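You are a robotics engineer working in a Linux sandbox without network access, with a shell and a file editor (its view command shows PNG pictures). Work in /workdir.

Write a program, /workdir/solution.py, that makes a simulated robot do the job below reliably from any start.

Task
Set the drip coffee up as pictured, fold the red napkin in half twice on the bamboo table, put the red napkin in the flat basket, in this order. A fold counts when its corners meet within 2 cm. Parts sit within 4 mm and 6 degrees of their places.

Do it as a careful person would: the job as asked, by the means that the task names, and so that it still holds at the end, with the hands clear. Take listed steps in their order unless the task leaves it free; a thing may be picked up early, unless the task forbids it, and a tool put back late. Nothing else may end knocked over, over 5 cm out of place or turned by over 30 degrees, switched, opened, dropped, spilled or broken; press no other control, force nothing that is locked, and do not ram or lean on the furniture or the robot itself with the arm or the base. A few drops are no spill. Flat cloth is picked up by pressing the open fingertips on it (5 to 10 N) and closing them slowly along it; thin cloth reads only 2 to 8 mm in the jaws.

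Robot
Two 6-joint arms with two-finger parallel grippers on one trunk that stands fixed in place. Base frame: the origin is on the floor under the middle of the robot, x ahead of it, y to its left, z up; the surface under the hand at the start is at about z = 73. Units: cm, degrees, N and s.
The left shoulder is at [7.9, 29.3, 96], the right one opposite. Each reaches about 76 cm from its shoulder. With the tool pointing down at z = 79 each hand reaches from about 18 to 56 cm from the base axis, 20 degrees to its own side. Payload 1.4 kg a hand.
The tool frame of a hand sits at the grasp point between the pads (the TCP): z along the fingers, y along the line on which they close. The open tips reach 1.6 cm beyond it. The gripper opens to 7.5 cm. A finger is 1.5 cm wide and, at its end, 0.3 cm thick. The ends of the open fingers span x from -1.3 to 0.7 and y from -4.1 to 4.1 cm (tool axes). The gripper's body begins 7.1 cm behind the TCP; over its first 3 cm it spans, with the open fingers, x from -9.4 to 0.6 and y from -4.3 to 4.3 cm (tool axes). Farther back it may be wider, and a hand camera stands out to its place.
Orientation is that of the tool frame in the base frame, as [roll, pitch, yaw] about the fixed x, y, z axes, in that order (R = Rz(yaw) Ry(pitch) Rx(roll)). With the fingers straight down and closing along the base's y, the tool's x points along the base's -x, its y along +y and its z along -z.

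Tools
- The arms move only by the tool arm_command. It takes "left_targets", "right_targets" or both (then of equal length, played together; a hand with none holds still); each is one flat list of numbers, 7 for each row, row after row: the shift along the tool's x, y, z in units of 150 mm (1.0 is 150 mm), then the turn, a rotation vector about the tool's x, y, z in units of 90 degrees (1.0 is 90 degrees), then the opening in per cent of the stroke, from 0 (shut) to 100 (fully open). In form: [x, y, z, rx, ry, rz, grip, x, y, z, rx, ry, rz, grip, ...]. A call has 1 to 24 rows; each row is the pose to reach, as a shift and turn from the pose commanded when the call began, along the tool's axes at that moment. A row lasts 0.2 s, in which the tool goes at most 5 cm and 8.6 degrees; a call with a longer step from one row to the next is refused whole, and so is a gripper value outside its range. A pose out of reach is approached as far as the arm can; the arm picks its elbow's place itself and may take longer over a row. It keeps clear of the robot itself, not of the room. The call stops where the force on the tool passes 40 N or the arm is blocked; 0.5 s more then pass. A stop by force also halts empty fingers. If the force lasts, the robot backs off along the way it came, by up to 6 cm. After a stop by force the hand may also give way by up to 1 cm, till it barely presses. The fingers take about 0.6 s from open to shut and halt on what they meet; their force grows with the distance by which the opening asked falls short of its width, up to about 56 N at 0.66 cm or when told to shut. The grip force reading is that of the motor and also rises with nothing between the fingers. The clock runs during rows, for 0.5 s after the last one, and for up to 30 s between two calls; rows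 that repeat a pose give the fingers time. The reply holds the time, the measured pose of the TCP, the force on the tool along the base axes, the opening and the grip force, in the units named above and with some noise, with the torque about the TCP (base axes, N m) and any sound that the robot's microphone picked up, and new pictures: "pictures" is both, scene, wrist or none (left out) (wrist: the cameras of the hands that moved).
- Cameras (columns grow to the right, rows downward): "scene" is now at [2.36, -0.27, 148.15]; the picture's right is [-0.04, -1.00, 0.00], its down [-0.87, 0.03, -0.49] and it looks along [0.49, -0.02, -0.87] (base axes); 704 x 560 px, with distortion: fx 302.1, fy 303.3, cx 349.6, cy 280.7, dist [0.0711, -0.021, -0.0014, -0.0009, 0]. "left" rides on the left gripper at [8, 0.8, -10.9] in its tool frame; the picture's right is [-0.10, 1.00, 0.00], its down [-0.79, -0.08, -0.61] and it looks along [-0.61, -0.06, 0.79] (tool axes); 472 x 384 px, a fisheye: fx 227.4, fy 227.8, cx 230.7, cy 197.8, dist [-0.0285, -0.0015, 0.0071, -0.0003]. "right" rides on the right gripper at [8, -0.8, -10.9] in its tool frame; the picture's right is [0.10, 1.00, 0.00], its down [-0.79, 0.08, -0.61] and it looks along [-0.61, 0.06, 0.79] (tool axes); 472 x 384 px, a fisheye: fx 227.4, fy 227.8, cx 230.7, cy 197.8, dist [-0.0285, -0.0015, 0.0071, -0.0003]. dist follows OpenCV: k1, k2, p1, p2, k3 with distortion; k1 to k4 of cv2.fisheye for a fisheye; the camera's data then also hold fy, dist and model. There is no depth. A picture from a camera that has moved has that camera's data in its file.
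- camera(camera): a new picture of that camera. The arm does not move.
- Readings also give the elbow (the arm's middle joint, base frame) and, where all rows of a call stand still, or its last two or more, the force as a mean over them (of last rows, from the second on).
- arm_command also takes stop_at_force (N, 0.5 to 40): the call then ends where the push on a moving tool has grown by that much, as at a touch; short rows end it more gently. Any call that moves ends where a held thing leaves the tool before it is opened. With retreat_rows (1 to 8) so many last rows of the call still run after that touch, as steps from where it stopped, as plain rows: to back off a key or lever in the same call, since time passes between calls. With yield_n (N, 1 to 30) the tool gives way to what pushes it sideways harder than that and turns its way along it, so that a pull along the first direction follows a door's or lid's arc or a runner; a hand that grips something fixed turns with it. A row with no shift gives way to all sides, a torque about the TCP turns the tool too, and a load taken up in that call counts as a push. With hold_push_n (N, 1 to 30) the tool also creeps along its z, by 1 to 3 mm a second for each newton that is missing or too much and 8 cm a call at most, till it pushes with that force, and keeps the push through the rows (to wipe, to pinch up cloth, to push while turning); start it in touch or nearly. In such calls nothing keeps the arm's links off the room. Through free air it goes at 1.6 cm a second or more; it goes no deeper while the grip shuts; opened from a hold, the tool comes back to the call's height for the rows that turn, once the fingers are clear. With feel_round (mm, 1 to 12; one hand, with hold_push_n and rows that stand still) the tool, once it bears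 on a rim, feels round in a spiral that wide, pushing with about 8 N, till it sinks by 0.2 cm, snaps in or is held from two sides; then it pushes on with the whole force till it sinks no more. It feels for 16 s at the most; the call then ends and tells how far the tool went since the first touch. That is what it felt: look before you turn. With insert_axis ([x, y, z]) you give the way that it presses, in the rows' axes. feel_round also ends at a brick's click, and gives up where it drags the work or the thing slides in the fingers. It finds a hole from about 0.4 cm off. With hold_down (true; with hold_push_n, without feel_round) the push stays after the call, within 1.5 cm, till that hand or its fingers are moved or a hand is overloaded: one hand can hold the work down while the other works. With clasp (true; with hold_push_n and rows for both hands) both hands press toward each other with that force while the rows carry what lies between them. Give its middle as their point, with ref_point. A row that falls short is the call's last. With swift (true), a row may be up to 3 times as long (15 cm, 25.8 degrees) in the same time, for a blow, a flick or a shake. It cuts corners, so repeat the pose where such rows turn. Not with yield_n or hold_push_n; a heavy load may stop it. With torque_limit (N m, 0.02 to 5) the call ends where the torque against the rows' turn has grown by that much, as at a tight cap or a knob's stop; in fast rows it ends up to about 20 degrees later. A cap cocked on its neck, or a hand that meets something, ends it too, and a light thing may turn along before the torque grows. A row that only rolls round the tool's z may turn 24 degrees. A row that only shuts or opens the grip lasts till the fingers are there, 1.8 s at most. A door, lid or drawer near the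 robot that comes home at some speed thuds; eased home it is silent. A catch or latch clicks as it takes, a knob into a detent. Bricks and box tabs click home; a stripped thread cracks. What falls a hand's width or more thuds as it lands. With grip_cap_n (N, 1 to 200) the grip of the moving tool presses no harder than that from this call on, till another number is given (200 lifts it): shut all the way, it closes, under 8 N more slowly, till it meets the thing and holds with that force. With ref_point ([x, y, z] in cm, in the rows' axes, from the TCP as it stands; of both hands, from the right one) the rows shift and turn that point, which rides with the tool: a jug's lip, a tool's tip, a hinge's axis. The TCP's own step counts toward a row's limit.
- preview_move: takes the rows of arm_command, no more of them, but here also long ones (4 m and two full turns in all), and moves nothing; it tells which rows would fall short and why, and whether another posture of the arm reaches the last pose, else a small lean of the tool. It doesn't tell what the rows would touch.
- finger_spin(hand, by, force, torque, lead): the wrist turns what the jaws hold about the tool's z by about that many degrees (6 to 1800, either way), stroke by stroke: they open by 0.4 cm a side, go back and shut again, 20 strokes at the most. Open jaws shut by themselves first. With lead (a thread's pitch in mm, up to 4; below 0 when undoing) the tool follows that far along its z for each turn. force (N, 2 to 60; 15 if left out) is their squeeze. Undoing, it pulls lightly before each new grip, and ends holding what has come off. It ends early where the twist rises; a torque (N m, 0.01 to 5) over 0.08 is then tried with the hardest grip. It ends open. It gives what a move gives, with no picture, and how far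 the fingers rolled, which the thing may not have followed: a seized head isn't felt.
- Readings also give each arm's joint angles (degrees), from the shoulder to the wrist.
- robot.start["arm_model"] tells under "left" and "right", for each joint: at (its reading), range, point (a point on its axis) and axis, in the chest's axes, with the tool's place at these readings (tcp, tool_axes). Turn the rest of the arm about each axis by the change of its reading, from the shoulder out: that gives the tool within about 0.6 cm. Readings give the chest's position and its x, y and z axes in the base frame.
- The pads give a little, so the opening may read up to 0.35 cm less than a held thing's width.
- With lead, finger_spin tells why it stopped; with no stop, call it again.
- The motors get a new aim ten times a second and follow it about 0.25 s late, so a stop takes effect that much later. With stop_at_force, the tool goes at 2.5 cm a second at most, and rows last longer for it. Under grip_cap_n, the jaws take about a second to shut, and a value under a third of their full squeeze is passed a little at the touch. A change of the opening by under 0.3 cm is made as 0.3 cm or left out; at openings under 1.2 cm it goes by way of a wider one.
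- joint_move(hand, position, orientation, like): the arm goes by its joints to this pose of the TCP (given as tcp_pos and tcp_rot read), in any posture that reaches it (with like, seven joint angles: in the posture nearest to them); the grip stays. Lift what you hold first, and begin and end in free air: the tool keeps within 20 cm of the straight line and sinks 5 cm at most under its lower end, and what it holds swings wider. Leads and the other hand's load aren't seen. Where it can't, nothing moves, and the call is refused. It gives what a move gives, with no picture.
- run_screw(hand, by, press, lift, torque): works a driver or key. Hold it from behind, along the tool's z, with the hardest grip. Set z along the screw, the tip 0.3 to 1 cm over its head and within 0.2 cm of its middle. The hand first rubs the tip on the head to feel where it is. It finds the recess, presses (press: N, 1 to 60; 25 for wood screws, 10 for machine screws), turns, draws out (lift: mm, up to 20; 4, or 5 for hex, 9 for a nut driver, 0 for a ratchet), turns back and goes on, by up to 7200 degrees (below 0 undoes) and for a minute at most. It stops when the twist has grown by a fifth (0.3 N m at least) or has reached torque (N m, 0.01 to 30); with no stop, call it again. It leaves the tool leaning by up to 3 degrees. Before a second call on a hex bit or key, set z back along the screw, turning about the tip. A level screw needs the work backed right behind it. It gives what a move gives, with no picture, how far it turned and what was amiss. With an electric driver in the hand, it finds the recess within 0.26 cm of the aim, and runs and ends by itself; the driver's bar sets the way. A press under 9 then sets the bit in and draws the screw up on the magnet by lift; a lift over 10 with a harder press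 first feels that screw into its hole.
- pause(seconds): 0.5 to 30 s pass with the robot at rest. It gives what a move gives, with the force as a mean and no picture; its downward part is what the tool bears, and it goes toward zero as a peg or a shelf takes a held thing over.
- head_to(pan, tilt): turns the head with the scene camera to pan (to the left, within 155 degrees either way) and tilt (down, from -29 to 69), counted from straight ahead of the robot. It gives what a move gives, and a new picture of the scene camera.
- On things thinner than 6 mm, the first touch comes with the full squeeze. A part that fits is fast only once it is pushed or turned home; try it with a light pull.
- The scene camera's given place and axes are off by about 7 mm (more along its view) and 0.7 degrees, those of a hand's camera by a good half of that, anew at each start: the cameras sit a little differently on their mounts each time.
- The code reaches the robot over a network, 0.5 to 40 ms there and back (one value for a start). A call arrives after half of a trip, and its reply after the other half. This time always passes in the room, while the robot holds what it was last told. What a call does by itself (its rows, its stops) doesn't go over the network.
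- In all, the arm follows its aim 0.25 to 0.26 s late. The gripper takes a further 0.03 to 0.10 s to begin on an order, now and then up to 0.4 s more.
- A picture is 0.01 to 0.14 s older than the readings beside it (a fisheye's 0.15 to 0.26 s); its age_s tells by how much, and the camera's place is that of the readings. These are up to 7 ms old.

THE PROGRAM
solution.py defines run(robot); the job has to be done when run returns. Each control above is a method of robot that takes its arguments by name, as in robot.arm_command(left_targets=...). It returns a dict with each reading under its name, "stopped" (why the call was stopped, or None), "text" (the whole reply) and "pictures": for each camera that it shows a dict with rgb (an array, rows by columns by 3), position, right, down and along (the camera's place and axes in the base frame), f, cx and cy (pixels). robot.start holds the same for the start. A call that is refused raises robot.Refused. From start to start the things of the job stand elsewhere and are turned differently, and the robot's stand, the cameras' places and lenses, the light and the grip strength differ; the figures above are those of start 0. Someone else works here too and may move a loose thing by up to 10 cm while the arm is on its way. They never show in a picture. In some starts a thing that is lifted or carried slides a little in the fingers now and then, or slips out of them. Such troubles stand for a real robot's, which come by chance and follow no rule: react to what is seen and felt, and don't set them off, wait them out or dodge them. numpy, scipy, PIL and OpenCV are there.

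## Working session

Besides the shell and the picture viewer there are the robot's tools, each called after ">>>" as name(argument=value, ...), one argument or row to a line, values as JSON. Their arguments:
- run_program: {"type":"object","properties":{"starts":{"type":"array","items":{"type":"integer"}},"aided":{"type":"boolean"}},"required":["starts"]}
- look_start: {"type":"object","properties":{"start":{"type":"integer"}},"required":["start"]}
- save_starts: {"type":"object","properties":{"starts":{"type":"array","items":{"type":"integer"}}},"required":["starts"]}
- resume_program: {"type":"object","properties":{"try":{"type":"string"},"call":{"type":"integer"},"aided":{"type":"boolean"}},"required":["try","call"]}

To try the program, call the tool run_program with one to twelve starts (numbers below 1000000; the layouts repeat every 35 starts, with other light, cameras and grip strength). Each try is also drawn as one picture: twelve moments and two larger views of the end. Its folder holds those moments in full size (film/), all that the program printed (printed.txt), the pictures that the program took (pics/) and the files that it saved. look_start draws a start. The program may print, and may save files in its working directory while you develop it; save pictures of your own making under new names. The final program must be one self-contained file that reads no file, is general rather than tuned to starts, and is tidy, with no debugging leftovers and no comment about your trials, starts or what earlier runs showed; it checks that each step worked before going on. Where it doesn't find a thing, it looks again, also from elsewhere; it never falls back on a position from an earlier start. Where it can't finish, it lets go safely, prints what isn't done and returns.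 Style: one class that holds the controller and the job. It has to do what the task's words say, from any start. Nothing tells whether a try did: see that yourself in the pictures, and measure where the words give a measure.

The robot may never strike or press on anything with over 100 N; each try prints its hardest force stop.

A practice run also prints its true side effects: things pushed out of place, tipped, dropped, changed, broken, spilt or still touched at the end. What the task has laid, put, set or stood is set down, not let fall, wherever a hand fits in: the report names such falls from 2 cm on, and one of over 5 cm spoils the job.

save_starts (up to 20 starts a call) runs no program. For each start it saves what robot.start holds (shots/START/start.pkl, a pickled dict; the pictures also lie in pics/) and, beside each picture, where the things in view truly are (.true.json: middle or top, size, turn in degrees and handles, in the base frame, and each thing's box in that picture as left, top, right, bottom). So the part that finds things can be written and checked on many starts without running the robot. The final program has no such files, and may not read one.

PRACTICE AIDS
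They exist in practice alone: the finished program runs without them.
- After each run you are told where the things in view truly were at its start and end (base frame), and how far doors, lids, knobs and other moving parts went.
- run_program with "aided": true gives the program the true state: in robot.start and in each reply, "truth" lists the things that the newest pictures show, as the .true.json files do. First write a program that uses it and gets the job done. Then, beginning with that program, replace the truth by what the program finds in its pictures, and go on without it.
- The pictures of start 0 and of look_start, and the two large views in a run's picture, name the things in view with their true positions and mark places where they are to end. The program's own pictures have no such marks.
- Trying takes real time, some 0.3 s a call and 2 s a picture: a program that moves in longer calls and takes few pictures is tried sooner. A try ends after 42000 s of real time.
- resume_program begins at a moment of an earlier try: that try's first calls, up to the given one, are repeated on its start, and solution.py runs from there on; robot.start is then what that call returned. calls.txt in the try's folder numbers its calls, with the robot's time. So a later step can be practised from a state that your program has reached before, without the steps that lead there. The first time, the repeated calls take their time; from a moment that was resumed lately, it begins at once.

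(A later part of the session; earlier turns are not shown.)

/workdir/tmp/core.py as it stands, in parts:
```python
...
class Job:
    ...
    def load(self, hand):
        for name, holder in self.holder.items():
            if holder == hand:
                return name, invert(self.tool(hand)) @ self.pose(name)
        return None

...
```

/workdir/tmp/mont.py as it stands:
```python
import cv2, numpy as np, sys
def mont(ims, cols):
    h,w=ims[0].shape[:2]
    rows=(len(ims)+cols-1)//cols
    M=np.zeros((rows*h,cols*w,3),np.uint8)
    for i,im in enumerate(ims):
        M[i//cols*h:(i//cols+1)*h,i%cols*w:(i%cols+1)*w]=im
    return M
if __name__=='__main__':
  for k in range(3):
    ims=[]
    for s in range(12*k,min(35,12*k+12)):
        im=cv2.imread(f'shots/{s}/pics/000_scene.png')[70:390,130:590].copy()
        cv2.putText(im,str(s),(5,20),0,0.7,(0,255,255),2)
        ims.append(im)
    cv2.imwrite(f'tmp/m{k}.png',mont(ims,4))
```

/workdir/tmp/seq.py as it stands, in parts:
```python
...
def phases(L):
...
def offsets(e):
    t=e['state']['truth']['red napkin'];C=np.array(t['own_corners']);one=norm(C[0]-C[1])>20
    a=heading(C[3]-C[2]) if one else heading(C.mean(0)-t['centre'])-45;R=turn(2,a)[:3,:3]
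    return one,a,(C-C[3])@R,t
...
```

View /workdir/tmp/a.png

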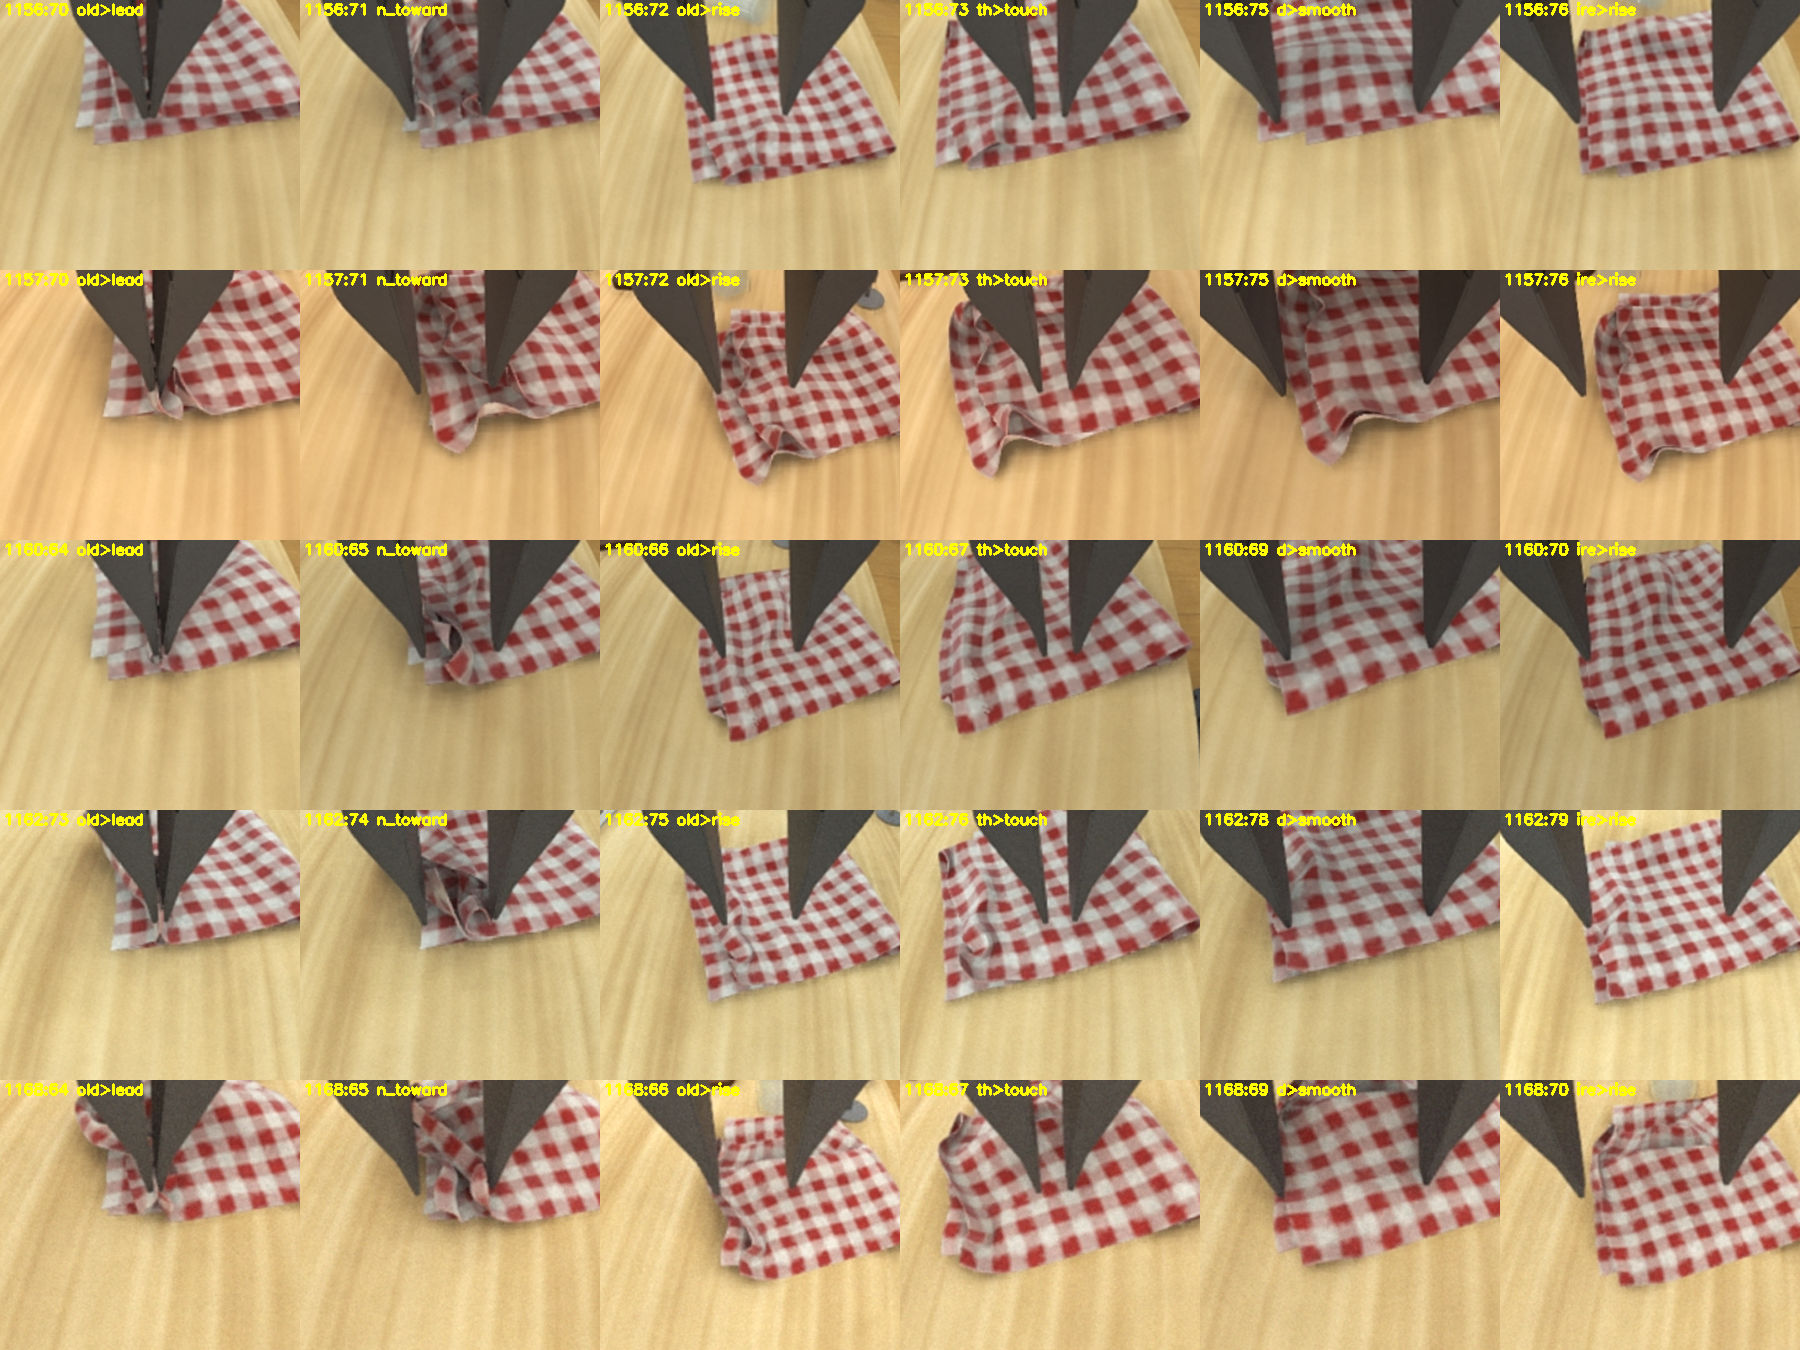

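```bash
cd /workdir/tmp && cat f41.py && cat rp.py && cat f60.py && grep -h '@ overshoot\|@ strain' ../runs/051*/out.txt | head -80
```

```text
# f41.py RUN...: fold-2 packet length seen by the left wrist at each waypoint vs the outcome
from seq import *
import re
ims=[];D=[]
for run in sys.argv[1:]:
  for d in sorted(glob.glob('/workdir/runs/'+run+'_*')):
    L=load(d.split('/')[-1]);P=phases(L);F=[e for t,e in P if t=='F2' and not offsets(e)[0]]
    if not F: continue
    E=[e for e in L if 'second_fold' in e['where'] and e['cam']=='left'];i=max(n for n,e in enumerate(E) if e['where'].endswith('open_toward'))
    Cf=offsets(F[-1])[2];pl=[x for t_,x in P if t_=='pinl'][-1];a=offsets(pl)[1];R=turn(2,a)[:3,:3]
    s='';row=[]
    for e in E[i-5:i+2]+[E[-1]]:
        j=job(e);p=j.develop('left',pic(e));C=np.array(e['state']['truth']['red napkin']['own_corners']);tip=carry(j.tool('left'),TIPS)
        fr=flat_frame(C[3],a+180);k=j.spot_corner('left',fr,1,4)
        if k is None: s+='      None      |';row.append([np.nan]*3);continue
        S=(cloth_spots(p,j.eye('left'))-fr[:3,3]-k)@R;B=S[(S[:,1]<-1.5)&(S[:,1]>-4)]
        l=-np.quantile(B[:,0],.004);t=(tip-fr[:3,3]-k)@R;s+=' %5.1f %3.1f %4.1f |'%(t[0],t[2],l);row.append([t[0],t[2],l])
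    base=max(Cf[0,0],0);print(run,d[-4:],s,'c1 %4.1f c2 %4.1f'%(Cf[1,0]-base,Cf[2,0]-base));D.append((run,row,Cf[1,0]-base,Cf[2,0]-base))
pickle.dump(D,open('f41.pkl','wb'))
import pickle,cv2,numpy as np,sys,glob,copy
sys.path.insert(0,'/workdir/tmp')
import core as c
from core import *
from mont import mont
from shapefit import drawfit,NM
np.set_printoptions(precision=2,suppress=True,linewidth=170)
def load(run):
    L=[];f=open(glob.glob('/workdir/runs/'+run+'/log.pkl')[0],'rb')
    while True:
        try: L.append(pickle.load(f))
        except Exception: break
    return L
def pic(e): return dict(e['pic'],rgb=cv2.imdecode(e['png'],1))
def job(e):
    j=Job.__new__(Job);j.__dict__.update(copy.deepcopy(e['state']));j.pictures={};return j
def show(j,cam,sc=2,names=None):
    p=j.pictures[cam];P={n:j.pose(n) for n in j.anchor}
    return drawfit(p,p['rgb'],j.eye(cam),P,sc,names)
def crop(j,cam,name,im,sc,half=110,z=3):
    u=project(j.pictures[cam],carry(invert(j.eye(cam))@j.pose(name),[0,0,z]))
    x,y=int(u[0]*sc),int(u[1]*sc);h=int(half*sc)
    im=cv2.copyMakeBorder(im,h,h,h,h,0);return im[max(y,0):max(y,0)+2*h,max(x,0):max(x,0)+2*h]
if __name__=='__main__':
    L=load(sys.argv[1]);name=sys.argv[2];ims=[];sc=float(sys.argv[3]);half=int(sys.argv[4])
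    for a in sys.argv[5:]:
        raw=a.endswith('r');e=L[int(a.rstrip('r'))];j=job(e);j.observe(e['cam'],pic(e))
        im=show(j,e['cam'],sc,['basket'] if raw else None)
        if raw: im=cv2.resize(pic(e)['rgb'][...,::-1],None,fx=sc,fy=sc,interpolation=cv2.INTER_CUBIC)
        if name!='all': im=crop(j,e['cam'],name,im,sc,half)
        im=np.ascontiguousarray(im);cv2.putText(im,a,(5,20),0,.7,(0,255,255),2);ims.append(im)
    cv2.imwrite('/workdir/tmp/a.png',mont(ims,max(1,min(len(ims),1400//ims[0].shape[1]))))
# f60.py RUN...: left tip v relative to the seen corner at the fold-2 waypoints
from seq import *
import re
for run in sys.argv[1:]:
  for d in sorted(glob.glob('/workdir/runs/'+run+'_*')):
    L=load(d.split('/')[-1]);P=phases(L);F=[e for t,e in P if t=='F2' and not offsets(e)[0]]
    if not F: continue
    E=[e for e in L if 'second_fold' in e['where'] and e['cam']=='left'];i=max(n for n,e in enumerate(E) if e['where'].endswith('open_toward'))
    Cf=offsets(F[-1])[2];pl=[x for t_,x in P if t_=='pinl'][-1];a=offsets(pl)[1];R=turn(2,a)[:3,:3];s=''
    for e in E[i-4:i+1]:
        j=job(e);p=j.develop('left',pic(e));C=np.array(e['state']['truth']['red napkin']['own_corners']);tip=carry(j.tool('left'),TIPS)
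        fr=flat_frame(C[3],a+180);k=j.spot_corner('left',fr,1,4)
        if k is None: s+='    None    |';continue
        t=(tip-fr[:3,3]-k)@R;H=(C-C[3])@R;s+=' %4.1f (%4.1f %4.1f %4.1f) |'%(t[1],H[0,1],H[1,1],H[2,1])
    j=job(E[i-2]);way=turn(2,heading(carry(j.tool('left'),TIPS)-carry(j.tool('right'),TIPS)))[:3,0];pull=[side*way@(j.read(h)-j.aim[h])[:3,3] for h,side in SIDE.items()]
    o=open(d+'/out.txt').read();m=re.findall(r'@ pressed l obs \d+ miss (\[.*?\])',o)
    print(run,d[-4:],s,'fin %4.1f %4.1f %4.1f'%tuple(Cf[:3,1]),'pull %.2f %.2f'%tuple(pull),m[-1],'sep %.1f'%norm(carry(j.tool('left'),TIPS)-carry(j.tool('right'),TIPS)))
@ strain 0.00 obs 25 
@ strain 0.00 obs 50 
@ strain 0.00 obs 52 
@ strain 0.00 obs 54 
@ strain 0.00 obs 56 
@ strain 0.00 obs 58 
@ overshoot 1.12 obs 60 
@ strain 0.00 obs 60 
@ strain 0.00 obs 62 
@ strain 0.00 obs 64 
@ overshoot 0.15 obs 66 
@ strain 0.00 obs 66 
@ strain 1.65 obs 31 
@ strain 2.50 obs 56 
@ strain 0.00 obs 58 
@ strain 0.00 obs 60 
@ strain 0.00 obs 62 
@ strain 0.00 obs 64 
@ overshoot -2.51 obs 66 
@ strain 0.00 obs 66 
@ strain 0.00 obs 25 
@ strain 1.80 obs 50 
@ strain 0.00 obs 52 
@ strain 0.00 obs 54 
@ strain 0.00 obs 56 
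@ strain 0.00 obs 58 
@ overshoot -1.15 obs 60 
@ strain 0.00 obs 60 
@ strain 0.98 obs 25 
@ strain 1.08 obs 50 
@ strain 0.00 obs 52 
@ strain 0.00 obs 54 
@ strain 0.00 obs 56 
@ strain 0.00 obs 58 
@ overshoot -1.15 obs 60 
@ strain 0.00 obs 60 
@ strain 0.00 obs 25 
@ strain 1.25 obs 50 
@ strain 0.00 obs 52 
@ strain 0.00 obs 54 
@ strain 0.00 obs 56 
@ strain 0.00 obs 58 
@ overshoot 0.47 obs 60 
@ strain 0.00 obs 60 
@ strain 0.00 obs 31 
@ strain 0.00 obs 59 
@ strain 0.00 obs 61 
@ strain 0.00 obs 63 
@ strain 0.89 obs 65 
@ strain 0.00 obs 67 
@ overshoot 0.53 obs 69 
@ strain 0.00 obs 69 
@ strain 1.04 obs 31 
@ strain 2.44 obs 71 
@ strain 0.00 obs 73 
@ strain 0.00 obs 75 
@ strain 0.00 obs 77 
@ strain 0.00 obs 79 
@ overshoot 0.46 obs 81 
@ strain 0.00 obs 81 
@ strain 0.00 obs 37 
@ strain 1.72 obs 62 
@ strain 0.00 obs 64 
@ strain 0.00 obs 66 
@ strain 0.00 obs 68 
@ strain 0.88 obs 70 
@ overshoot -0.48 obs 72 
@ strain 1.00 obs 72 
@ strain 0.00 obs 25 
@ strain 1.33 obs 50 
@ strain 0.00 obs 52 
@ strain 0.00 obs 54 
@ strain 0.00 obs 56 
@ strain 1.41 obs 58 
@ overshoot -1.94 obs 60 
@ strain 1.00 obs 60 
@ strain 0.00 obs 25 
@ strain 2.39 obs 50 
@ strain 0.96 obs 52 
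@ strain 0.00 obs 54 
```

```bash
cd /workdir && cat src/50_class.py
```

```text
# ---------------------------------------------------------------- the controller and the job

# The filter's blocks of six numbers, each with its mean and standard deviation at the start. A joint's
# error is an offset, a sag under its load, a lag behind its last motion, and a play that any move renews.
ARM_ERRORS = {'offset': ([0] * 6, [1.5, 1.5, 1.5, 2, 2, 3]),
              'sag': ([0, 0.03, 0.1, 0.8, 0.8, 0], [0, 0.12, 0.25, 0.7, 0.7, 0.2]),
              'lag': ([0.12, 0.03, 0.03, 0, 0.05, 0.05], [0.06, 0.05, 0.06, 0.06, 0.07, 0.05]),
              'play': ([0] * 6, [0.07, 0.08, 0.1, 0.2, 0.25, 0.15]),
              'mount': ([0] * 6, [0.25, 0.25, 0.45, 0.4, 0.4, 0.4])}
BLOCKS = {'scene': ([0] * 6, [0.7, 0.7, 1.0, 0.7, 0.7, 0.7]), 'glance': ([0] * 6, [0.08] * 6),
          **{(hand, kind): prior for hand in SIDE for kind, prior in ARM_ERRORS.items()},
          **{name: ([0] * 6, [0] * 6) for name in (*RINGS, 'napkin')}}
SLOT = {key: slice(6 * i, 6 * i + 6) for i, key in enumerate(BLOCKS)}
# The share of a thing's edges that a picture has to show for it to count as seen.
SEEN = {'server': 0.47, 'phin': 0.5, 'lid': 0.55, 'tea': 0.5, 'press': 0.5, 'pot': 0.45, 'tumbler': 0.4,
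        'basket': 0.45, 'napkin': 0.55}
# The score that a search's find has to reach.
FOUND = {'server': 0.5, 'phin': 0.35, 'lid': 0.45, 'tea': 0.18, 'press': 0.38, 'pot': 0.25, 'tumbler': 0.24, 'basket': 0.38}


class Job:
    """A step that can't be done raises RuntimeError; the job then lets go, looks again and tries anew."""

    def __init__(self, robot):
        self.robot, self.reading = robot, robot.start
        self.x = np.concatenate([mean for mean, _ in BLOCKS.values()]).astype(float)
        self.spread = np.diag(np.concatenate([sigma for _, sigma in BLOCKS.values()]) ** 2)
        self.anchor, self.holder, self.fixtures, self.missed = {}, {}, {'table': shift(z=TABLE)}, set(FOUND)
        self.aim = {hand: self.read(hand) for hand in SIDE}
        self.gap = {hand: self.reading[hand + '_finger_gap'] for hand in SIDE}
        self.q = {hand: joints(hand, self.read(hand)) for hand in SIDE}
        self.loads = {hand: joint_loads(hand, self.q[hand]) for hand in SIDE}
        self.sense = {hand: np.zeros(6) for hand in SIDE}
        self.mount = {hand: invert(self.read(hand)) @ camera_pose(robot.start['pictures'][hand]) for hand in SIDE}
        self.pictures, self.placed, self.adrift, self.tilts = {}, [], set(), {}
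        self.cloth = self.corners = self.edge = self.origin = None
        self.yaw = 0.0

    # ------------------------------------------------------------ the belief

    def read(self, hand):
        roll, pitch, yaw = self.reading[hand + '_tcp_rot']
        return shift(*self.reading[hand + '_tcp_pos']) @ turn(2, yaw) @ turn(1, pitch) @ turn(0, roll)

    def joint_errors(self, hand, x, loads):
        offset, sag, lag, play = (x[SLOT[hand, kind]] for kind in ('offset', 'sag', 'lag', 'play'))
        return offset + sag * loads - lag * self.sense[hand] + play

    def tool(self, hand, x=None):
        """Where the hand truly is."""
        x = self.x if x is None else x
        return links(hand, self.q[hand] + self.joint_errors(hand, x, self.loads[hand]))[-1]

    def tools(self):
        return {hand: self.tool(hand) for hand in SIDE}

    def reading_for(self, hand, pose):
        """What the hand reads when it truly is at pose."""
        q = joints(hand, pose)
        q -= self.joint_errors(hand, self.x, joint_loads(hand, q))
        return links(hand, np.clip(q, JOINT_LOW + 1, JOINT_HIGH - 1))[-1]

    def eye(self, camera, x=None):
        x = self.x if x is None else x
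        if camera == 'scene':
            return self.pictures['scene']['pose'] @ twist(x[SLOT['scene']] + x[SLOT['glance']])
        return self.tool(camera, x) @ self.mount[camera] @ twist(x[SLOT[camera, 'mount']])

    def pose(self, name, x=None):
        x = self.x if x is None else x
        local = self.anchor[name] @ twist(x[SLOT[name]])
        return self.tool(self.holder[name], x) @ local if self.holder.get(name) else local

    def poses(self):
        return {**self.fixtures, **{name: self.pose(name) for name in self.anchor}}

    def columns(self, *owners):
        """The filter's entries that belong to these things, hands or cameras."""
        owners += ('glance',) * ('scene' in owners) + tuple(self.holder.get(owner) for owner in owners)
        return [i for key, slot in SLOT.items() if (key if isinstance(key, str) else key[0]) in owners
                for i in range(slot.start, slot.stop)]

    def learn(self, miss, *owners):
        """Updates the filter with the knowledge that miss(x) is a standard normal error."""
        prior = self.x
        for _ in range(3):
            value, slope = derive(miss, self.x, self.columns(*owners))
            gain = np.linalg.solve(slope @ self.spread @ slope.T + np.eye(len(value)), slope @ self.spread).T
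            before, self.x = self.x, prior - gain @ (value - slope @ (self.x - prior))
            if abs(self.x - before).max() < 0.3:
                break
        rest = np.eye(len(prior)) - gain @ slope
        self.spread = rest @ self.spread @ rest.T + gain @ gain.T

    def forget(self, key, kept, sigma):
        """Keeps only a share of what is known of a block, and adds new doubt."""
        slot, kept = SLOT[key], np.broadcast_to(kept, 6)
        self.x[slot] *= kept
        self.spread[slot] *= kept[:, None]
        self.spread[:, slot] *= kept
        self.spread[slot, slot] += np.diag(np.square(sigma))

    def put(self, name, pose, sigma):
        self.anchor[name], self.holder[name] = pose, None
        self.forget(name, 0, sigma)

    def loosen(self, name, slide, angle):
        """Allows for a thing's having moved: over its support, or between the pads."""
        if self.holder[name]:
            lever = invert(self.anchor[name]) @ shift(*PAD)
            slope = derive(lambda v: untwist(lever @ twist(v) @ invert(lever)), np.zeros(6), range(6))[1]
            slope *= [slide, 0.005, slide, angle / 10, angle, angle / 10]
            self.spread[SLOT[name], SLOT[name]] += slope @ slope.T
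        elif self.pose(name)[2, 3] > TABLE + 0.6:
            self.forget(name, 1, [slide / 2, slide / 2, slide / 2, angle, angle, 0])
        else:
            self.forget(name, 1, [slide, slide, 0, 0, 0, angle])

    def hand_over(self, name, holder):
        """Lets a thing ride with a hand from now on, or with none."""
        def local(x):
            return (invert(self.tool(holder, x)) if holder else np.eye(4)) @ self.pose(name, x)

        anchor, change = local(self.x), np.eye(len(self.x))
        change[SLOT[name]] = derive(lambda x: untwist(invert(anchor) @ local(x)), self.x, self.columns(name, holder))[1]
        self.spread = change @ self.spread @ change.T
        self.x[SLOT[name]] = 0
        self.anchor[name], self.holder[name] = anchor, holder

    def note(self, reply):
        self.reading = reply
        for hand in SIDE:
            q = joints(hand, self.read(hand))
            moved, self.q[hand] = q - self.q[hand], q
            if abs(moved).max() > 0.12:
                self.loads[hand] = joint_loads(hand, q)
                self.sense[hand] = np.clip(self.sense[hand] + moved / 0.2, -1, 1)
                kept = np.exp(-abs(moved) / 1.0 - 0.1)
                self.forget((hand, 'play'), kept, np.sqrt(1 - kept ** 2) * ARM_ERRORS['play'][1])
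                self.forget((hand, 'offset'), 1, np.full(6, 0.015 * np.sqrt(abs(moved).max())))
                for name in (name for name, holder in self.holder.items() if holder == hand):
                    self.loosen(name, 0.02 + 0.003 * abs(moved).max(), 0.2 + 0.03 * abs(moved).max())

    # ------------------------------------------------------------ looking

    def develop(self, camera, picture):
        picture = self.pictures[camera] = dict(picture, planes=colour_planes(picture['rgb']))
        if camera == 'scene':
            picture.update(pose=camera_pose(picture), clear=np.ones(picture['planes'].shape[:2], np.float32))
            self.forget('glance', 0, BLOCKS['glance'][1])
        else:
            tool = invert(self.eye(camera)) @ self.tool(camera)
            picture['clear'] = hand_mask(picture, tool, self.reading[camera + '_finger_gap'])
        picture['tint'] = table_tint(picture)
        return picture

    def register(self, picture, relative, edges_at, enough, *owners):
        """Fits edges whose pose in the camera's frame is relative(x), and learns from them if enough are found."""
        guess = relative(self.x)
        slope = derive(lambda x: untwist(invert(guess) @ relative(x)), self.x, self.columns(*owners))[1]
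        spread = slope @ self.spread @ slope.T
        pose, share, evidence = fit_edges(picture, guess, spread, edges_at)
        if enough - 0.15 < share < enough + 0.15:
            freer = fit_edges(picture, guess, 5 * spread, edges_at)
            if freer[1] > share + 0.25:
                pose, share, evidence = freer
        if share >= enough:
            self.learn(lambda x: evidence[0] @ untwist(invert(pose) @ relative(x)) - evidence[1], *owners)
        return share >= enough

    def see_fingers(self, hand, picture):
        """Learns from the fingers' outline how the camera sits on the hand."""
        picture = dict(picture, planes=colour_planes(picture['rgb']), clear=np.ones(picture['rgb'].shape[:2], 'f4'))
        edges = finger_edges(self.reading[hand + '_finger_gap'])
        return self.register(picture, lambda x: invert(self.mount[hand] @ twist(x[SLOT[hand, 'mount']])),
                             lambda _: edges, 0.6, hand)

    def see(self, camera, name):
        """Looks for a thing in a camera's last picture: True if seen, False if it isn't there, None if unsure."""
        picture, eye, poses = self.pictures[camera], self.eye(camera), self.poses()

        def edges_at(pose):
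            edges = unhidden_edges(name, {**poses, name: eye @ pose}, eye[:3, 3])
            if len(edges) == 0:
                return edges
            return edges[sample(picture['clear'], project(picture, carry(pose, edges[:, :3]))) > 0.9]

        def relative(x):
            return invert(self.eye(camera, x)) @ self.pose(name, x)

        guess = relative(self.x)
        shown, whole = len(edges_at(guess)), len(thing_edges(name, invert(guess)[:3, 3]))
        if shown < max(10, 0.3 * whole):
            return None
        if self.register(picture, relative, edges_at, SEEN[name], camera, name):
            return True
        if name in self.placed or self.sunk(name) or shown < 0.6 * whole and not self.holder[name]:
            return None
        spread = self.spread.copy()
        self.loosen(name, 0.8, 6)
        if self.register(picture, relative, edges_at, SEEN[name] + 0.1, camera, name):
            return True
        self.spread = spread
        return False

    def observe(self, camera, picture):
        """Updates the belief from a picture."""
        self.develop(camera, picture)
        for name in SEEN:
            seen = self.see(camera, name) if name in self.anchor else None
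            if seen is not None:
                self.missed = self.missed - {name} if seen else self.missed | {name}

    def search(self, camera, strictness=1.0):
        """Searches the table in a camera's last picture for the missed things; tells whether all are found."""
        for name in FOUND:
            if name not in self.missed or self.holder.get(name):
                continue
            others = {other: self.pose(other) for other in self.anchor.keys() - self.missed - set(self.placed)}
            for score, pose in find_on_table(self.pictures[camera], self.eye(camera), name):
                middle = np.append(carry(pose, [0, 0, 0.6]), 1.0)
                if score > FOUND[name] * strictness and middle[0] > (self.edge or 0) - 3 and all(
                        distance(middle, *other) > 0 for other in others.items() if other[0] in FOUND):
                    self.put(name, pose, [1, 1, 0.02, 0.1, 0.1, 3])
                    if self.see(camera, name) or strictness == 1:
                        self.missed.discard(name)
                        break
            for part in self.placed if name == 'server' else []:
                self.put(part, seat(part, self.poses()), [0.5, 0.5, 0.1, 1.5, 1.5, 0])
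        return not self.missed & {name for name in FOUND if not self.holder.get(name)}

    def survey(self):
        """Parks the hands and finds what is not where it was thought to be: with the scene camera, then with a hand's."""
        for pan, tilt, aside in ((-6, 58, 0), (-14, 62, 5), (4, 54, 8)):
            for hand in sorted(SIDE, key=lambda hand: self.read(hand)[0, 3]):
                self.park(hand, aside)
            self.note(self.robot.head_to(pan=pan, tilt=tilt))
            self.observe('scene', self.reading['pictures']['scene'])
            if self.search('scene'):
                return
        for x, y in [] if self.load('right') else itertools.product((28, 42), (-35, -18, 0)):
            self.travel('right', tool_pose([x, y, 96], heading(outward('right', [x, y]))), look=True)
            if self.search('right', 0.7):
                return
        raise RuntimeError('not found: ' + ', '.join(sorted(self.missed)))

    # ------------------------------------------------------------ moving

    def play(self, rows, look=False, **options):
        """Sends rows of (commanded pose, opening in cm) for one or both hands; tells whether all of them ran."""
        count = len(next(iter(rows.values())))
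        for first in range(0, count, 24):
            targets = {}
            for hand, line in rows.items():
                back = invert(self.aim[hand])
                targets[hand + '_targets'] = [
                    float(value) for pose, gap in line[first:first + 24]
                    for value in (*untwist(back @ pose) / np.repeat([15, 90], 3), np.clip(100 * gap / STROKE, 0, 100))]
            last = first + 24 >= count
            self.note(self.robot.arm_command(pictures='wrist' if look and last else 'none', **targets, **options))
            cut = self.reading['stopped'] or 'out of reach' in self.reading['text']
            for hand, line in rows.items():
                self.aim[hand], self.gap[hand] = line[first:first + 24][-1]
                if cut or 'hold_push_n' in options:
                    self.aim[hand] = self.read(hand)
                    self.adrift.add(hand)
            for name, holder in self.holder.items():
                if holder and self.gap[holder] == 0 and not self.holds(holder, GRIPS[name][0]):
                    self.hand_over(name, None)
                    self.put(name, shift(*self.pose(name)[:2, 3], TABLE), [2, 2, 0.02, 0.1, 0.1, 3])
                    self.missed.add(name)
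                    raise RuntimeError(f'the {name} slipped out of the fingers')
            if cut:
                return False
        for hand in rows if look else []:
            self.observe(hand, self.reading['pictures'][hand])
        return True

    def settle(self, hand):
        """Makes the commanded pose known again after a call that left it unknown. For free air only."""
        if hand in self.adrift:
            self.aim[hand] = self.read(hand)
            with contextlib.suppress(self.robot.Refused):
                self.note(self.robot.joint_move(hand=hand, position=self.reading[hand + '_tcp_pos'],
                                                orientation=self.reading[hand + '_tcp_rot'],
                                                like=self.reading[hand + '_joint angles']))
                self.adrift.discard(hand)

    def glide(self, ways, gap=None, speed=3.0, look=False, rest=0, **options):
        """Moves hands together through commanded poses, easing into and out of each."""
        rows = {hand: [] for hand in ways}
        for leg in range(len(next(iter(ways.values())))):
            ends = {hand: ([self.aim[hand]] + way)[leg:leg + 2] for hand, way in ways.items()}
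            if all(abs(a - b).max() < 1e-3 for a, b in ends.values()):
                continue
            cruise = max(steps_between(a, b, speed, 2.7 * speed) for a, b in ends.values())
            pace = np.minimum(1, (np.minimum(np.arange(cruise + 2), np.arange(cruise + 2)[::-1]) + 1) / 3)
            pace = pace if cruise > 1 else np.ones(1)
            for hand, (a, b) in ends.items():
                rows[hand] += [blend(a, b, share) for share in np.cumsum(pace) / pace.sum()]
        for hand, line in rows.items():
            line += [ways[hand][-1]] * max(rest, 2 * look, len(line) == 0)
        return self.play({hand: [(pose, self.gap[hand] if gap is None else gap) for pose in line]
                          for hand, line in rows.items()}, look, **options)

    def go(self, hand, *poses, **options):
        """Moves a hand through true poses."""
        return self.glide({hand: [self.reading_for(hand, pose) for pose in poses]}, **options)

    def nudge(self, hand, pose, wiggle=0.0, **options):
        """Corrects a hand by what it lacks of a true pose nearby, so that friction is made up for.

        The command never lies more than a light push under the hand. A wiggle circles round it on the way.
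        """
        wanted = self.reading_for(hand, pose)
        lead = untwist(invert(wanted) @ self.aim[hand] @ invert(self.tool(hand)) @ pose)
        lead *= np.repeat([min(1, 1.0 / (norm(lead[:3]) + 1e-9)), min(1, 1.0 / (norm(lead[3:]) + 1e-9))], 3)
        aim = wanted @ twist(lead)
        aim[2, 3] = max(aim[2, 3], self.read(hand)[2, 3] - 1.1)
        if wiggle:
            phases = np.linspace(0, np.pi, 22)
            way = [shift(*wiggle * np.sin(a) ** 0.5 * turn(2, np.degrees(6 * a))[:2, 0]) @ aim for a in phases[:-1]]
            return self.play({hand: [(pose, self.gap[hand]) for pose in way + [aim] * 3]}, **options)
        return self.glide({hand: [aim]}, **{'speed': 0.7, **options})

    def load(self, hand):
        for name, holder in self.holder.items():
            if holder == hand:
                return name, invert(self.tool(hand)) @ self.pose(name)
        return None

    def travel(self, hand, goal, spared=(), **options):
        """Takes a hand to a true pose, over whatever stands between."""
        gap = max(self.reading[hand + '_finger_gap'], options.get('gap') or 0)
        way, _ = plan_route(hand, self.tools(), goal, gap, self.poses(), spared, self.load(hand))
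        if hand in self.adrift or options.get('gap', STROKE) < gap - 0.1:
            self.go(hand, way.pop(0))
            self.settle(hand)
        if not self.go(hand, *way, **options):
            raise RuntimeError('the arm did not get to where it was sent')

    def park(self, hand, aside=0):
        """Takes a hand out of the scene camera's way; what it holds stays upright."""
        goal = tool_pose([22 - aside / 2, -(41 + aside) * SIDE[hand], 100], -20 * SIDE[hand])
        if self.load(hand):
            lean = np.degrees(np.arccos(-self.tool(hand)[2, 2]))
            goal = tool_pose([28, -(50 + aside) * SIDE[hand], 93], -40 * SIDE[hand], lean)
        if norm((self.tool(hand) - goal)[:3, 3]) > 3.5:
            self.travel(hand, goal)

    def fingers(self, hand, gap, rows=3, **options):
        line = [(self.aim[hand], value) for value in np.linspace(self.reading[hand + '_finger_gap'], gap, rows + 1)[1:]]
        return self.play({hand: line + line[-1:] * 2}, **options)
```

```bash
cd /workdir/tmp && time python3 f41.py 049 051 2>&1 | cut -c1-170
```

```text
049 1085  -10.0 7.1 17.4 |  -5.6 6.1 15.1 |  -4.3 3.5 15.4 |  -2.8 1.7 15.3 |  -2.9 1.1 15.2 |  -1.5 1.4 15.2 |  -1.6 7.0 15.0 |  -2.9 5.4 15.0 | c1 -2.3 c2 -13.9
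049 1087   -9.9 7.2 16.6 |  -5.6 6.1 14.8 |  -4.1 3.6 14.8 |  -2.9 1.8 14.9 |  -2.7 1.4 15.0 |  -1.7 1.3 15.2 |  -2.9 6.7 15.6 |  -3.7 5.7 15.5 | c1  0.7 c2  0.8
049 1090  -10.1 7.1 17.1 |  -5.8 6.2 15.4 |  -4.4 3.5 15.3 |  -3.1 1.8 15.3 |  -2.9 1.4 15.4 |      None      |  -1.8 6.6 15.0 |  -3.5 4.7 15.5 | c1  0.4 c2 -0.1
049 1092  -10.0 7.4 17.1 |  -5.5 6.3 15.2 |  -4.2 3.8 15.1 |  -2.8 1.9 14.5 |  -2.7 1.3 14.7 |  -1.8 1.3 14.9 |  -2.2 6.5 14.8 |  -4.6 4.9 15.9 | c1  1.7 c2  1.4
049 1094  -10.0 7.3 16.5 |  -5.7 6.4 15.1 |  -4.2 3.8 14.9 |  -2.9 1.8 15.2 |  -2.1 1.2 14.8 |  -1.9 1.5 15.1 |  -1.8 6.7 14.6 |  -2.7 4.1 14.5 | c1  0.6 c2 -1.1
049 1097  -10.2 7.1 17.0 |  -5.7 6.1 15.7 |  -4.2 3.5 15.3 |  -3.0 1.8 14.8 |  -3.1 1.3 15.2 |  -1.5 1.6 15.1 |  -2.5 6.9 15.7 |  -4.3 5.3 15.9 | c1  0.5 c2  0.2
049 1101   -9.7 7.2 16.8 |  -5.5 6.2 15.3 |  -4.1 3.6 15.4 |  -2.6 1.7 15.5 |  -2.5 1.3 15.6 |  -1.5 1.5 15.6 |  -2.3 6.8 15.7 |  -3.6 4.8 15.6 | c1  0.3 c2 -0.6
049 1105   -9.8 7.3 16.9 |  -5.6 6.3 15.1 |  -4.1 3.7 15.2 |  -2.9 2.0 15.6 |  -3.0 1.2 15.5 |  -1.5 1.4 15.4 |  -1.8 6.8 15.0 |  -3.1 5.3 15.2 | c1 -0.3 c2  0.1
049 1113  -10.2 7.2 18.9 |  -5.0 6.1 15.5 |  -3.9 3.5 15.9 |  -2.9 1.8 16.7 |  -2.9 1.3 17.1 |  -1.4 1.5 17.0 |  -1.6 7.0 16.0 |  -3.0 5.4 15.9 | c1 -1.5 c2 -12.7
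049 1116   -9.8 7.3 16.7 |  -5.6 6.3 14.8 |  -4.2 3.7 15.0 |  -2.9 2.0 15.1 |  -2.8 1.4 15.2 |  -1.5 1.2 15.3 |  -2.9 6.8 16.2 |  -4.8 4.5 16.7 | c1  2.1 c2 -0.9
049 1118   -9.7 7.3 15.9 |  -5.5 6.4 14.2 |  -4.0 3.7 14.2 |  -2.7 1.8 14.0 |  -2.9 1.2 14.0 |  -1.7 1.6 14.0 |  -3.9 7.0 15.9 |  -5.1 5.1 16.0 | c1  2.1 c2  1.8
051 1156   -3.0 1.8 14.5 |  -6.6 5.8 14.9 |  -5.2 3.6 15.0 |  -3.9 1.8 15.0 |  -3.9 1.3 15.0 |  -2.0 1.5 14.5 |  -4.1 7.0 16.1 |  -4.8 5.4 16.2 | c1  1.5 c2  0.7
051 1157  -10.2 7.2 17.4 |  -5.8 6.1 15.8 |  -4.3 3.6 16.1 |  -3.1 1.8 16.8 |  -2.6 1.3 16.2 |  -1.4 1.5 16.2 |  -1.4 6.8 15.8 |  -2.6 5.3 15.7 | c1 -1.0 c2 -1.5
051 1158  -10.2 7.2 16.9 |  -5.9 6.2 15.1 |  -4.4 3.7 15.5 |  -3.2 1.9 15.9 |  -2.6 1.3 15.5 |  -1.6 1.6 15.7 |  -1.7 6.9 15.1 |  -5.1 5.3 17.0 | c1  1.3 c2 -1.0
051 1159  -10.3 7.1 17.4 |  -5.7 6.0 15.4 |  -4.2 3.5 15.4 |  -3.4 1.7 15.9 |  -3.1 1.5 15.8 |  -2.2 0.9 16.0 |  -3.3 6.2 16.1 |  -4.6 5.8 16.4 | c1  0.8 c2 -0.3
051 1160   -9.7 7.3 16.1 |  -5.7 6.1 14.8 |  -4.1 3.6 14.9 |  -2.9 1.7 14.9 |  -3.4 1.2 15.5 |  -1.7 1.5 15.0 |  -2.4 6.8 15.0 |  -4.2 5.0 15.4 | c1  0.3 c2 -0.0
051 1162  -10.1 7.3 17.0 |  -5.8 6.1 15.1 |  -4.3 3.5 15.2 |  -3.0 1.9 14.8 |  -2.5 1.6 15.1 |      None      |  -3.5 6.5 16.5 |  -4.5 5.5 16.4 | c1  1.6 c2  0.4
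051 1164   -9.4 7.2 15.5 |  -5.1 6.2 13.9 |  -4.0 3.7 14.2 |  -2.4 1.9 14.9 |  -2.5 1.3 14.5 |  -1.8 1.3 14.3 |  -1.8 6.6 13.9 |  -6.7 4.9 17.5 | c1  3.6 c2  0.7
051 1166  -10.3 7.1 16.1 |  -5.2 6.1 13.9 |  -5.0 3.5 15.0 |  -2.9 1.8 15.5 |  -2.7 1.2 15.0 |  -1.4 1.6 15.1 |  -2.5 7.0 15.4 |  -3.7 5.4 15.4 | c1  0.6 c2  1.0
051 1168  -10.4 7.1 18.2 |  -5.8 6.1 16.3 |  -4.2 3.5 15.6 |  -2.8 1.7 16.3 |  -2.5 1.3 15.7 |  -1.4 1.5 15.9 |  -2.1 7.0 15.8 |  -3.8 5.5 16.2 | c1  0.8 c2 -0.3
051 1172   -2.0 2.0 13.9 |  -7.9 5.8 15.1 |  -5.9 3.7 15.0 |  -4.7 1.7 15.7 |      None      |  -3.6 1.6 15.4 |  -4.5 6.9 15.8 |  -4.2 5.3 15.9 | c1  1.0 c2 -0.1
051 1181  -10.4 7.1 16.8 |  -5.6 6.1 14.7 |  -4.6 3.5 15.1 |  -3.6 1.8 16.1 |  -3.3 1.3 16.0 |  -1.4 1.4 15.4 |  -2.1 6.8 15.5 |  -3.4 5.4 15.4 | c1 -0.9 c2 -0.5
051 1185   -3.4 1.8 14.5 |  -6.4 5.6 14.9 |  -5.1 3.7 14.9 |  -3.6 1.9 14.9 |  -3.6 1.3 14.7 |  -2.3 1.5 14.5 |  -3.1 6.9 14.9 |  -4.0 4.8 15.4 | c1  0.6 c2  0.9
real	0m17.631s
user	0m12.481s
sys	0m2.119s
```

```bash
cd /workdir/tmp && time python3 f60.py 049 051 2>&1 | cut -c1-210
```

```text
049 1085  -1.7 (-0.0 -1.7 -11.6) | -1.6 (-0.0 -1.5 -11.1) | -1.5 (-0.0 -1.3 -10.8) | -1.2 ( 0.3 -1.0 -10.6) | -1.9 ( 0.3 -0.5 -10.6) | fin  0.4  0.2 -6.7 pull 0.58 0.13 [-0.09 -0.07] sep 10.4
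049 1087  -0.6 ( 0.8  0.7 -0.3) | -0.7 ( 0.8  0.6 -0.4) | -1.0 ( 0.9  0.5 -0.5) | -1.0 ( 0.8  0.4 -0.6) | -1.6 ( 1.1  0.7 -0.2) | fin  1.1  1.7  0.6 pull 0.19 0.36 [0.17 0.01] sep 10.7
049 1090  -0.7 (-0.4 -1.3 -0.0) | -0.7 (-0.5 -1.2  0.1) | -0.7 ( 0.0 -1.1  0.1) | -0.8 ( 0.1 -1.2 -0.0) |    None    | fin  0.2 -0.2  0.9 pull 0.07 0.13 [0.14 0.11] sep 11.1
049 1092  -1.8 (-1.2 -1.3 -1.6) | -2.1 (-1.0 -1.6 -1.9) | -2.1 (-0.4 -1.5 -1.8) | -1.7 (-0.3 -1.2 -1.4) | -2.3 (-0.4 -1.3 -1.3) | fin -0.2 -1.6 -1.4 pull 1.29 1.05 [-0.09  0.11] sep 9.2
049 1094  -1.5 (-0.1 -2.6 -0.8) | -1.6 ( 0.0 -2.5 -0.8) | -2.2 ( 1.1 -2.2 -0.5) | -1.5 ( 1.2 -1.5  0.4) | -1.8 ( 1.3 -1.2  1.8) | fin  1.4 -0.1  2.0 pull 0.54 0.24 [ 0.01 -0.  ] sep 10.5
049 1097  -0.8 (-0.9 -0.9 -0.3) | -0.8 (-0.9 -0.9 -0.3) | -0.8 (-0.4 -0.9 -0.3) | -0.9 (-0.3 -0.9 -0.3) | -0.9 (-0.3 -1.4 -1.1) | fin -0.3 -0.5  0.6 pull 0.04 0.16 [0.07 0.03] sep 11.1
049 1101  -1.2 (-0.3 -0.4 -1.0) | -1.2 (-0.3 -0.3 -0.9) | -1.3 ( 0.1 -0.4 -1.0) | -1.3 ( 0.5 -0.3 -0.9) | -1.5 ( 0.5 -0.4 -1.0) | fin  0.6 -0.0 -0.7 pull 0.35 0.24 [ 0.03 -0.06] sep 10.8
049 1105  -1.9 (-1.3 -1.2 -1.6) | -1.9 (-1.3 -1.1 -1.6) | -2.0 (-0.9 -1.1 -1.5) | -1.0 (-0.8 -0.2 -0.6) | -1.8 (-0.6  0.3 -0.2) | fin -0.6  0.4  0.0 pull 1.08 0.05 [ 0.15 -0.01] sep 10.3
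049 1113  -1.3 (-1.7 -0.9 -10.8) | -1.1 (-1.6 -0.8 -9.4) | -1.2 (-1.3 -0.8 -9.6) | -1.2 (-1.0 -0.8 -9.4) | -1.3 (-0.9 -0.2 -9.5) | fin -1.1 -0.0 -7.3 pull 0.26 0.29 [ 0.03 -0.03] sep 10.6
049 1116  -1.1 ( 1.3  0.2  0.1) | -1.0 ( 1.3  0.3  0.2) | -1.6 ( 2.0  0.2  0.1) | -1.5 ( 2.1  0.5  0.4) | -1.3 ( 2.0  0.7  0.0) | fin  2.2  1.3  2.2 pull 0.29 0.15 [-0.09 -0.04] sep 11.0
049 1118  -1.6 (-0.8 -1.1 -1.9) | -1.7 (-0.7 -1.0 -1.8) | -1.7 ( 0.0 -0.9 -1.7) | -1.4 ( 0.0 -0.6 -1.4) | -1.7 ( 0.0 -1.2 -1.9) | fin  0.1 -0.5 -1.2 pull 0.89 0.47 [-0.1   0.08] sep 10.1
051 1156  -0.5 (-1.2 -0.5 -1.1) | -1.0 (-1.2 -0.9 -1.5) | -0.8 (-1.1 -0.7 -1.3) | -0.6 (-1.1 -0.5 -1.1) | -1.0 (-1.1 -0.7 -1.2) | fin -1.2 -0.6 -0.6 pull 0.06 0.06 [-0.05 -0.08] sep 11.0
051 1157  -1.0 (-0.6  1.4 -0.4) | -1.1 (-0.4  1.4 -0.3) | -1.1 ( 0.1  0.6 -0.5) | -0.8 ( 0.3  1.3 -0.1) | -2.8 ( 0.5  2.2 -0.4) | fin  0.5  2.8  1.6 pull 0.15 -0.85 [ 0.12 -0.15] sep 9.3
051 1158  -1.0 ( 0.9 -0.9 -0.2) | -1.0 ( 0.9 -0.6 -0.0) | -1.4 ( 1.4 -0.6  0.0) | -1.3 ( 1.4 -0.4  0.3) | -1.4 ( 1.4 -0.8 -0.6) | fin  1.4  0.7  2.5 pull 0.16 -0.01 [ 0.03 -0.09] sep 9.5
051 1159  -0.7 (-1.2 -1.5 -0.1) | -0.8 (-1.1 -1.6 -0.2) | -0.8 ( 0.2 -1.4 -0.1) | -0.7 ( 0.1 -1.4 -0.1) | -1.0 ( 0.2 -0.8 -0.8) | fin  0.5  0.6  0.2 pull 0.03 -0.67 [-0.    0.04] sep 11.1
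051 1160  -0.8 (-2.5 -1.4 -0.5) | -0.6 (-2.4 -1.2 -0.3) | -0.9 (-2.3 -1.3 -0.3) | -0.6 (-1.5 -1.2 -0.2) | -0.9 (-1.3 -1.4  1.1) | fin -1.3 -0.0  1.6 pull -0.01 0.01 [ 0.   -0.03] sep 10.0
051 1162  -0.6 (-0.5  0.0  0.3) | -0.6 (-0.4  0.0  0.2) | -0.8 (-0.0 -0.2 -0.1) | -0.8 ( 0.1 -0.4 -0.0) |    None    | fin  0.1  1.0  1.2 pull 0.22 0.07 [0.02 0.06] sep 10.1
051 1164  -0.7 (-1.2 -0.1 -0.4) | -0.8 (-1.0  0.0 -0.3) | -0.9 (-1.0  0.3 -0.3) | -0.2 (-0.8  0.5  0.4) | -1.9 (-0.5  1.2  0.7) | fin -0.5  1.5  0.9 pull 0.14 -0.26 [0.15 0.1 ] sep 9.1
051 1166  -1.2 (-1.6 -0.1 -0.8) | -0.6 (-1.1  0.4 -0.2) | -1.2 (-0.8  0.1 -0.6) | -0.7 (-0.4  0.5 -0.2) | -1.0 (-0.3  0.8 -0.8) | fin -0.4  1.0 -0.6 pull -0.03 0.53 [-0.05  0.05] sep 8.4
051 1168  -0.9 (-1.2 -0.3 -0.6) | -1.0 (-1.1 -0.3 -0.6) | -0.8 (-0.4  0.1 -0.4) | -0.7 (-0.4  0.1 -0.2) | -1.0 (-0.3  0.9 -1.3) | fin -0.3  1.3  2.3 pull 0.09 0.41 [0.07 0.05] sep 8.4
051 1172  -0.8 ( 0.8 -0.1 -0.1) | -0.9 ( 0.8  0.0 -0.1) | -0.8 ( 0.8  0.3  0.2) |    None    | -0.9 ( 0.9 -0.5 -0.0) | fin  1.0  1.9  1.2 pull 0.10 -0.02 [0.18 0.04] sep 7.9
051 1181  -0.8 (-1.9 -0.2 -0.1) | -0.9 (-1.8 -0.2 -0.2) | -0.9 (-1.5 -0.2 -0.3) | -0.4 (-1.3  0.3  0.3) | -0.8 (-1.1  0.3  0.1) | fin -1.1  0.4  0.2 pull 0.28 0.09 [-0.03  0.05] sep 11.2
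051 1185  -0.8 (-1.1 -0.2 -0.7) | -1.1 (-1.1 -0.5 -0.9) | -1.2 (-0.9 -0.5 -1.0) | -0.7 (-0.9 -0.2 -0.7) | -1.0 (-0.8 -0.0 -0.2) | fin -0.8  0.0 -1.2 pull 0.28 -0.24 [-0.12 -0.08] sep 8.7
real	0m8.390s
user	0m6.517s
sys	0m0.739s
```

```bash
cd /workdir/tmp && cat > f70.py <<'E'
# f70.py RUN...: collects F1, pre and F2 offsets
from seq import *
D=[]
for run in sys.argv[1:]:
  for d in sorted(glob.glob('/workdir/runs/'+run+'_*')):
    L=load(d.split('/')[-1]);P=phases(L);F=[e for t,e in P if t=='F2' and not offsets(e)[0]];F1=[e for t,e in P if t=='F1' and offsets(e)[0]]
    if not F or not F1: continue
    C=offsets(F[0])[2];A=offsets(F1[0])[2];pre=[e for t,e in P if t=='pre']
    D.append((run,d[-4:],A[0],A[1]-A[2],C,offsets(pre[0])[2] if pre else C))
pickle.dump(D,open('f70.pkl','wb'))
E
python3 f70.py 046 047 048 049 051 && python3 - <<'E'
import pickle,numpy as np
np.set_printoptions(precision=2,suppress=True,linewidth=170)
D=pickle.load(open('/workdir/tmp/f70.pkl','rb'))
n=np.linalg.norm
for run in ('046','047','048','049','051'):
    C=np.array([d[4] for d in D if d[0]==run]);ok=n(C[:,:,None]-C[:,None],axis=3).max((1,2))
    G=C[ok<5]
    print(run,len(C),np.sort(ok));print('  mean',G[:,:3].mean(0).ravel(),'\n  sd  ',G[:,:3].std(0).ravel())
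    G2=G-G.mean(0)*[1,1,0];print('  debiased',np.sort(n(G2[:,:,None]-G2[:,None],axis=3).max((1,2))))
    print('  centroid',np.sort(n(G-G.mean(1,keepdims=True),axis=2).max(1)))
E
```

```text
046 12 [ 1.43  1.55  1.56  1.91  1.92  3.08  3.2   3.77  3.82  5.01 10.99 15.24]
  mean [ 0.19  1.08  0.01  1.    0.83  0.46 -0.03  0.46  0.56] 
  sd   [0.34 0.91 0.03 1.49 1.01 0.36 1.98 0.93 0.35]
  debiased [1.3  1.32 1.39 1.65 2.02 2.04 3.21 3.54 3.64]
  centroid [0.81 0.88 0.93 1.02 1.17 1.63 1.67 1.96 2.49]
047 8 [1.58 1.73 2.06 2.48 2.79 2.83 2.91 3.85]
  mean [-0.23  1.12  0.    0.2  -0.26  0.54 -1.08  0.42  0.73] 
  sd   [0.46 1.   0.   0.53 1.15 0.46 1.04 0.93 0.2 ]
  debiased [1.01 1.44 1.58 1.6  1.76 1.89 2.03 3.03]
  centroid [0.83 1.08 1.27 1.4  1.42 1.49 1.87 2.35]
048 11 [0.9  1.53 1.57 1.73 1.75 2.27 2.51 2.69 3.11 3.66 6.3 ]
  mean [ 0.3  -0.16  0.08  0.43 -0.26  0.62 -0.33  0.63  0.53] 
  sd   [0.49 0.66 0.07 1.14 0.75 0.53 0.98 0.51 0.36]
  debiased [0.79 1.15 1.17 1.56 1.74 2.05 2.45 2.49 2.53 2.93]
  centroid [0.49 0.8  0.91 0.95 1.11 1.27 1.3  1.43 1.63 2.35]
049 11 [ 1.19  1.35  1.57  1.81  1.95  2.71  2.77  2.95  3.17 14.16 15.71]
  mean [0.28 0.5  0.04 1.3  0.05 0.5  0.57 0.34 0.43] 
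  sd   [0.55 0.84 0.07 0.86 0.93 0.42 1.16 1.2  0.21]
  debiased [1.31 1.55 1.59 1.72 2.07 2.28 2.38 2.4  2.44]
  centroid [0.65 0.84 0.92 1.   1.01 1.42 1.44 1.58 1.87]
051 12 [1.81 1.81 2.06 2.25 2.44 2.5  2.53 2.6  2.82 2.92 3.   4.48]
  mean [ 0.65 -0.18  0.03  1.5   0.87  0.26  0.66  0.77  0.5 ] 
  sd   [0.34 0.84 0.06 1.13 0.88 0.31 0.97 1.12 0.43]
  debiased [1.24 1.4  1.43 1.67 1.76 1.84 1.97 2.19 2.33 2.49 2.71 2.89]
  centroid [0.95 1.06 1.18 1.21 1.33 1.38 1.4  1.49 1.54 1.58 1.7  2.87]
```

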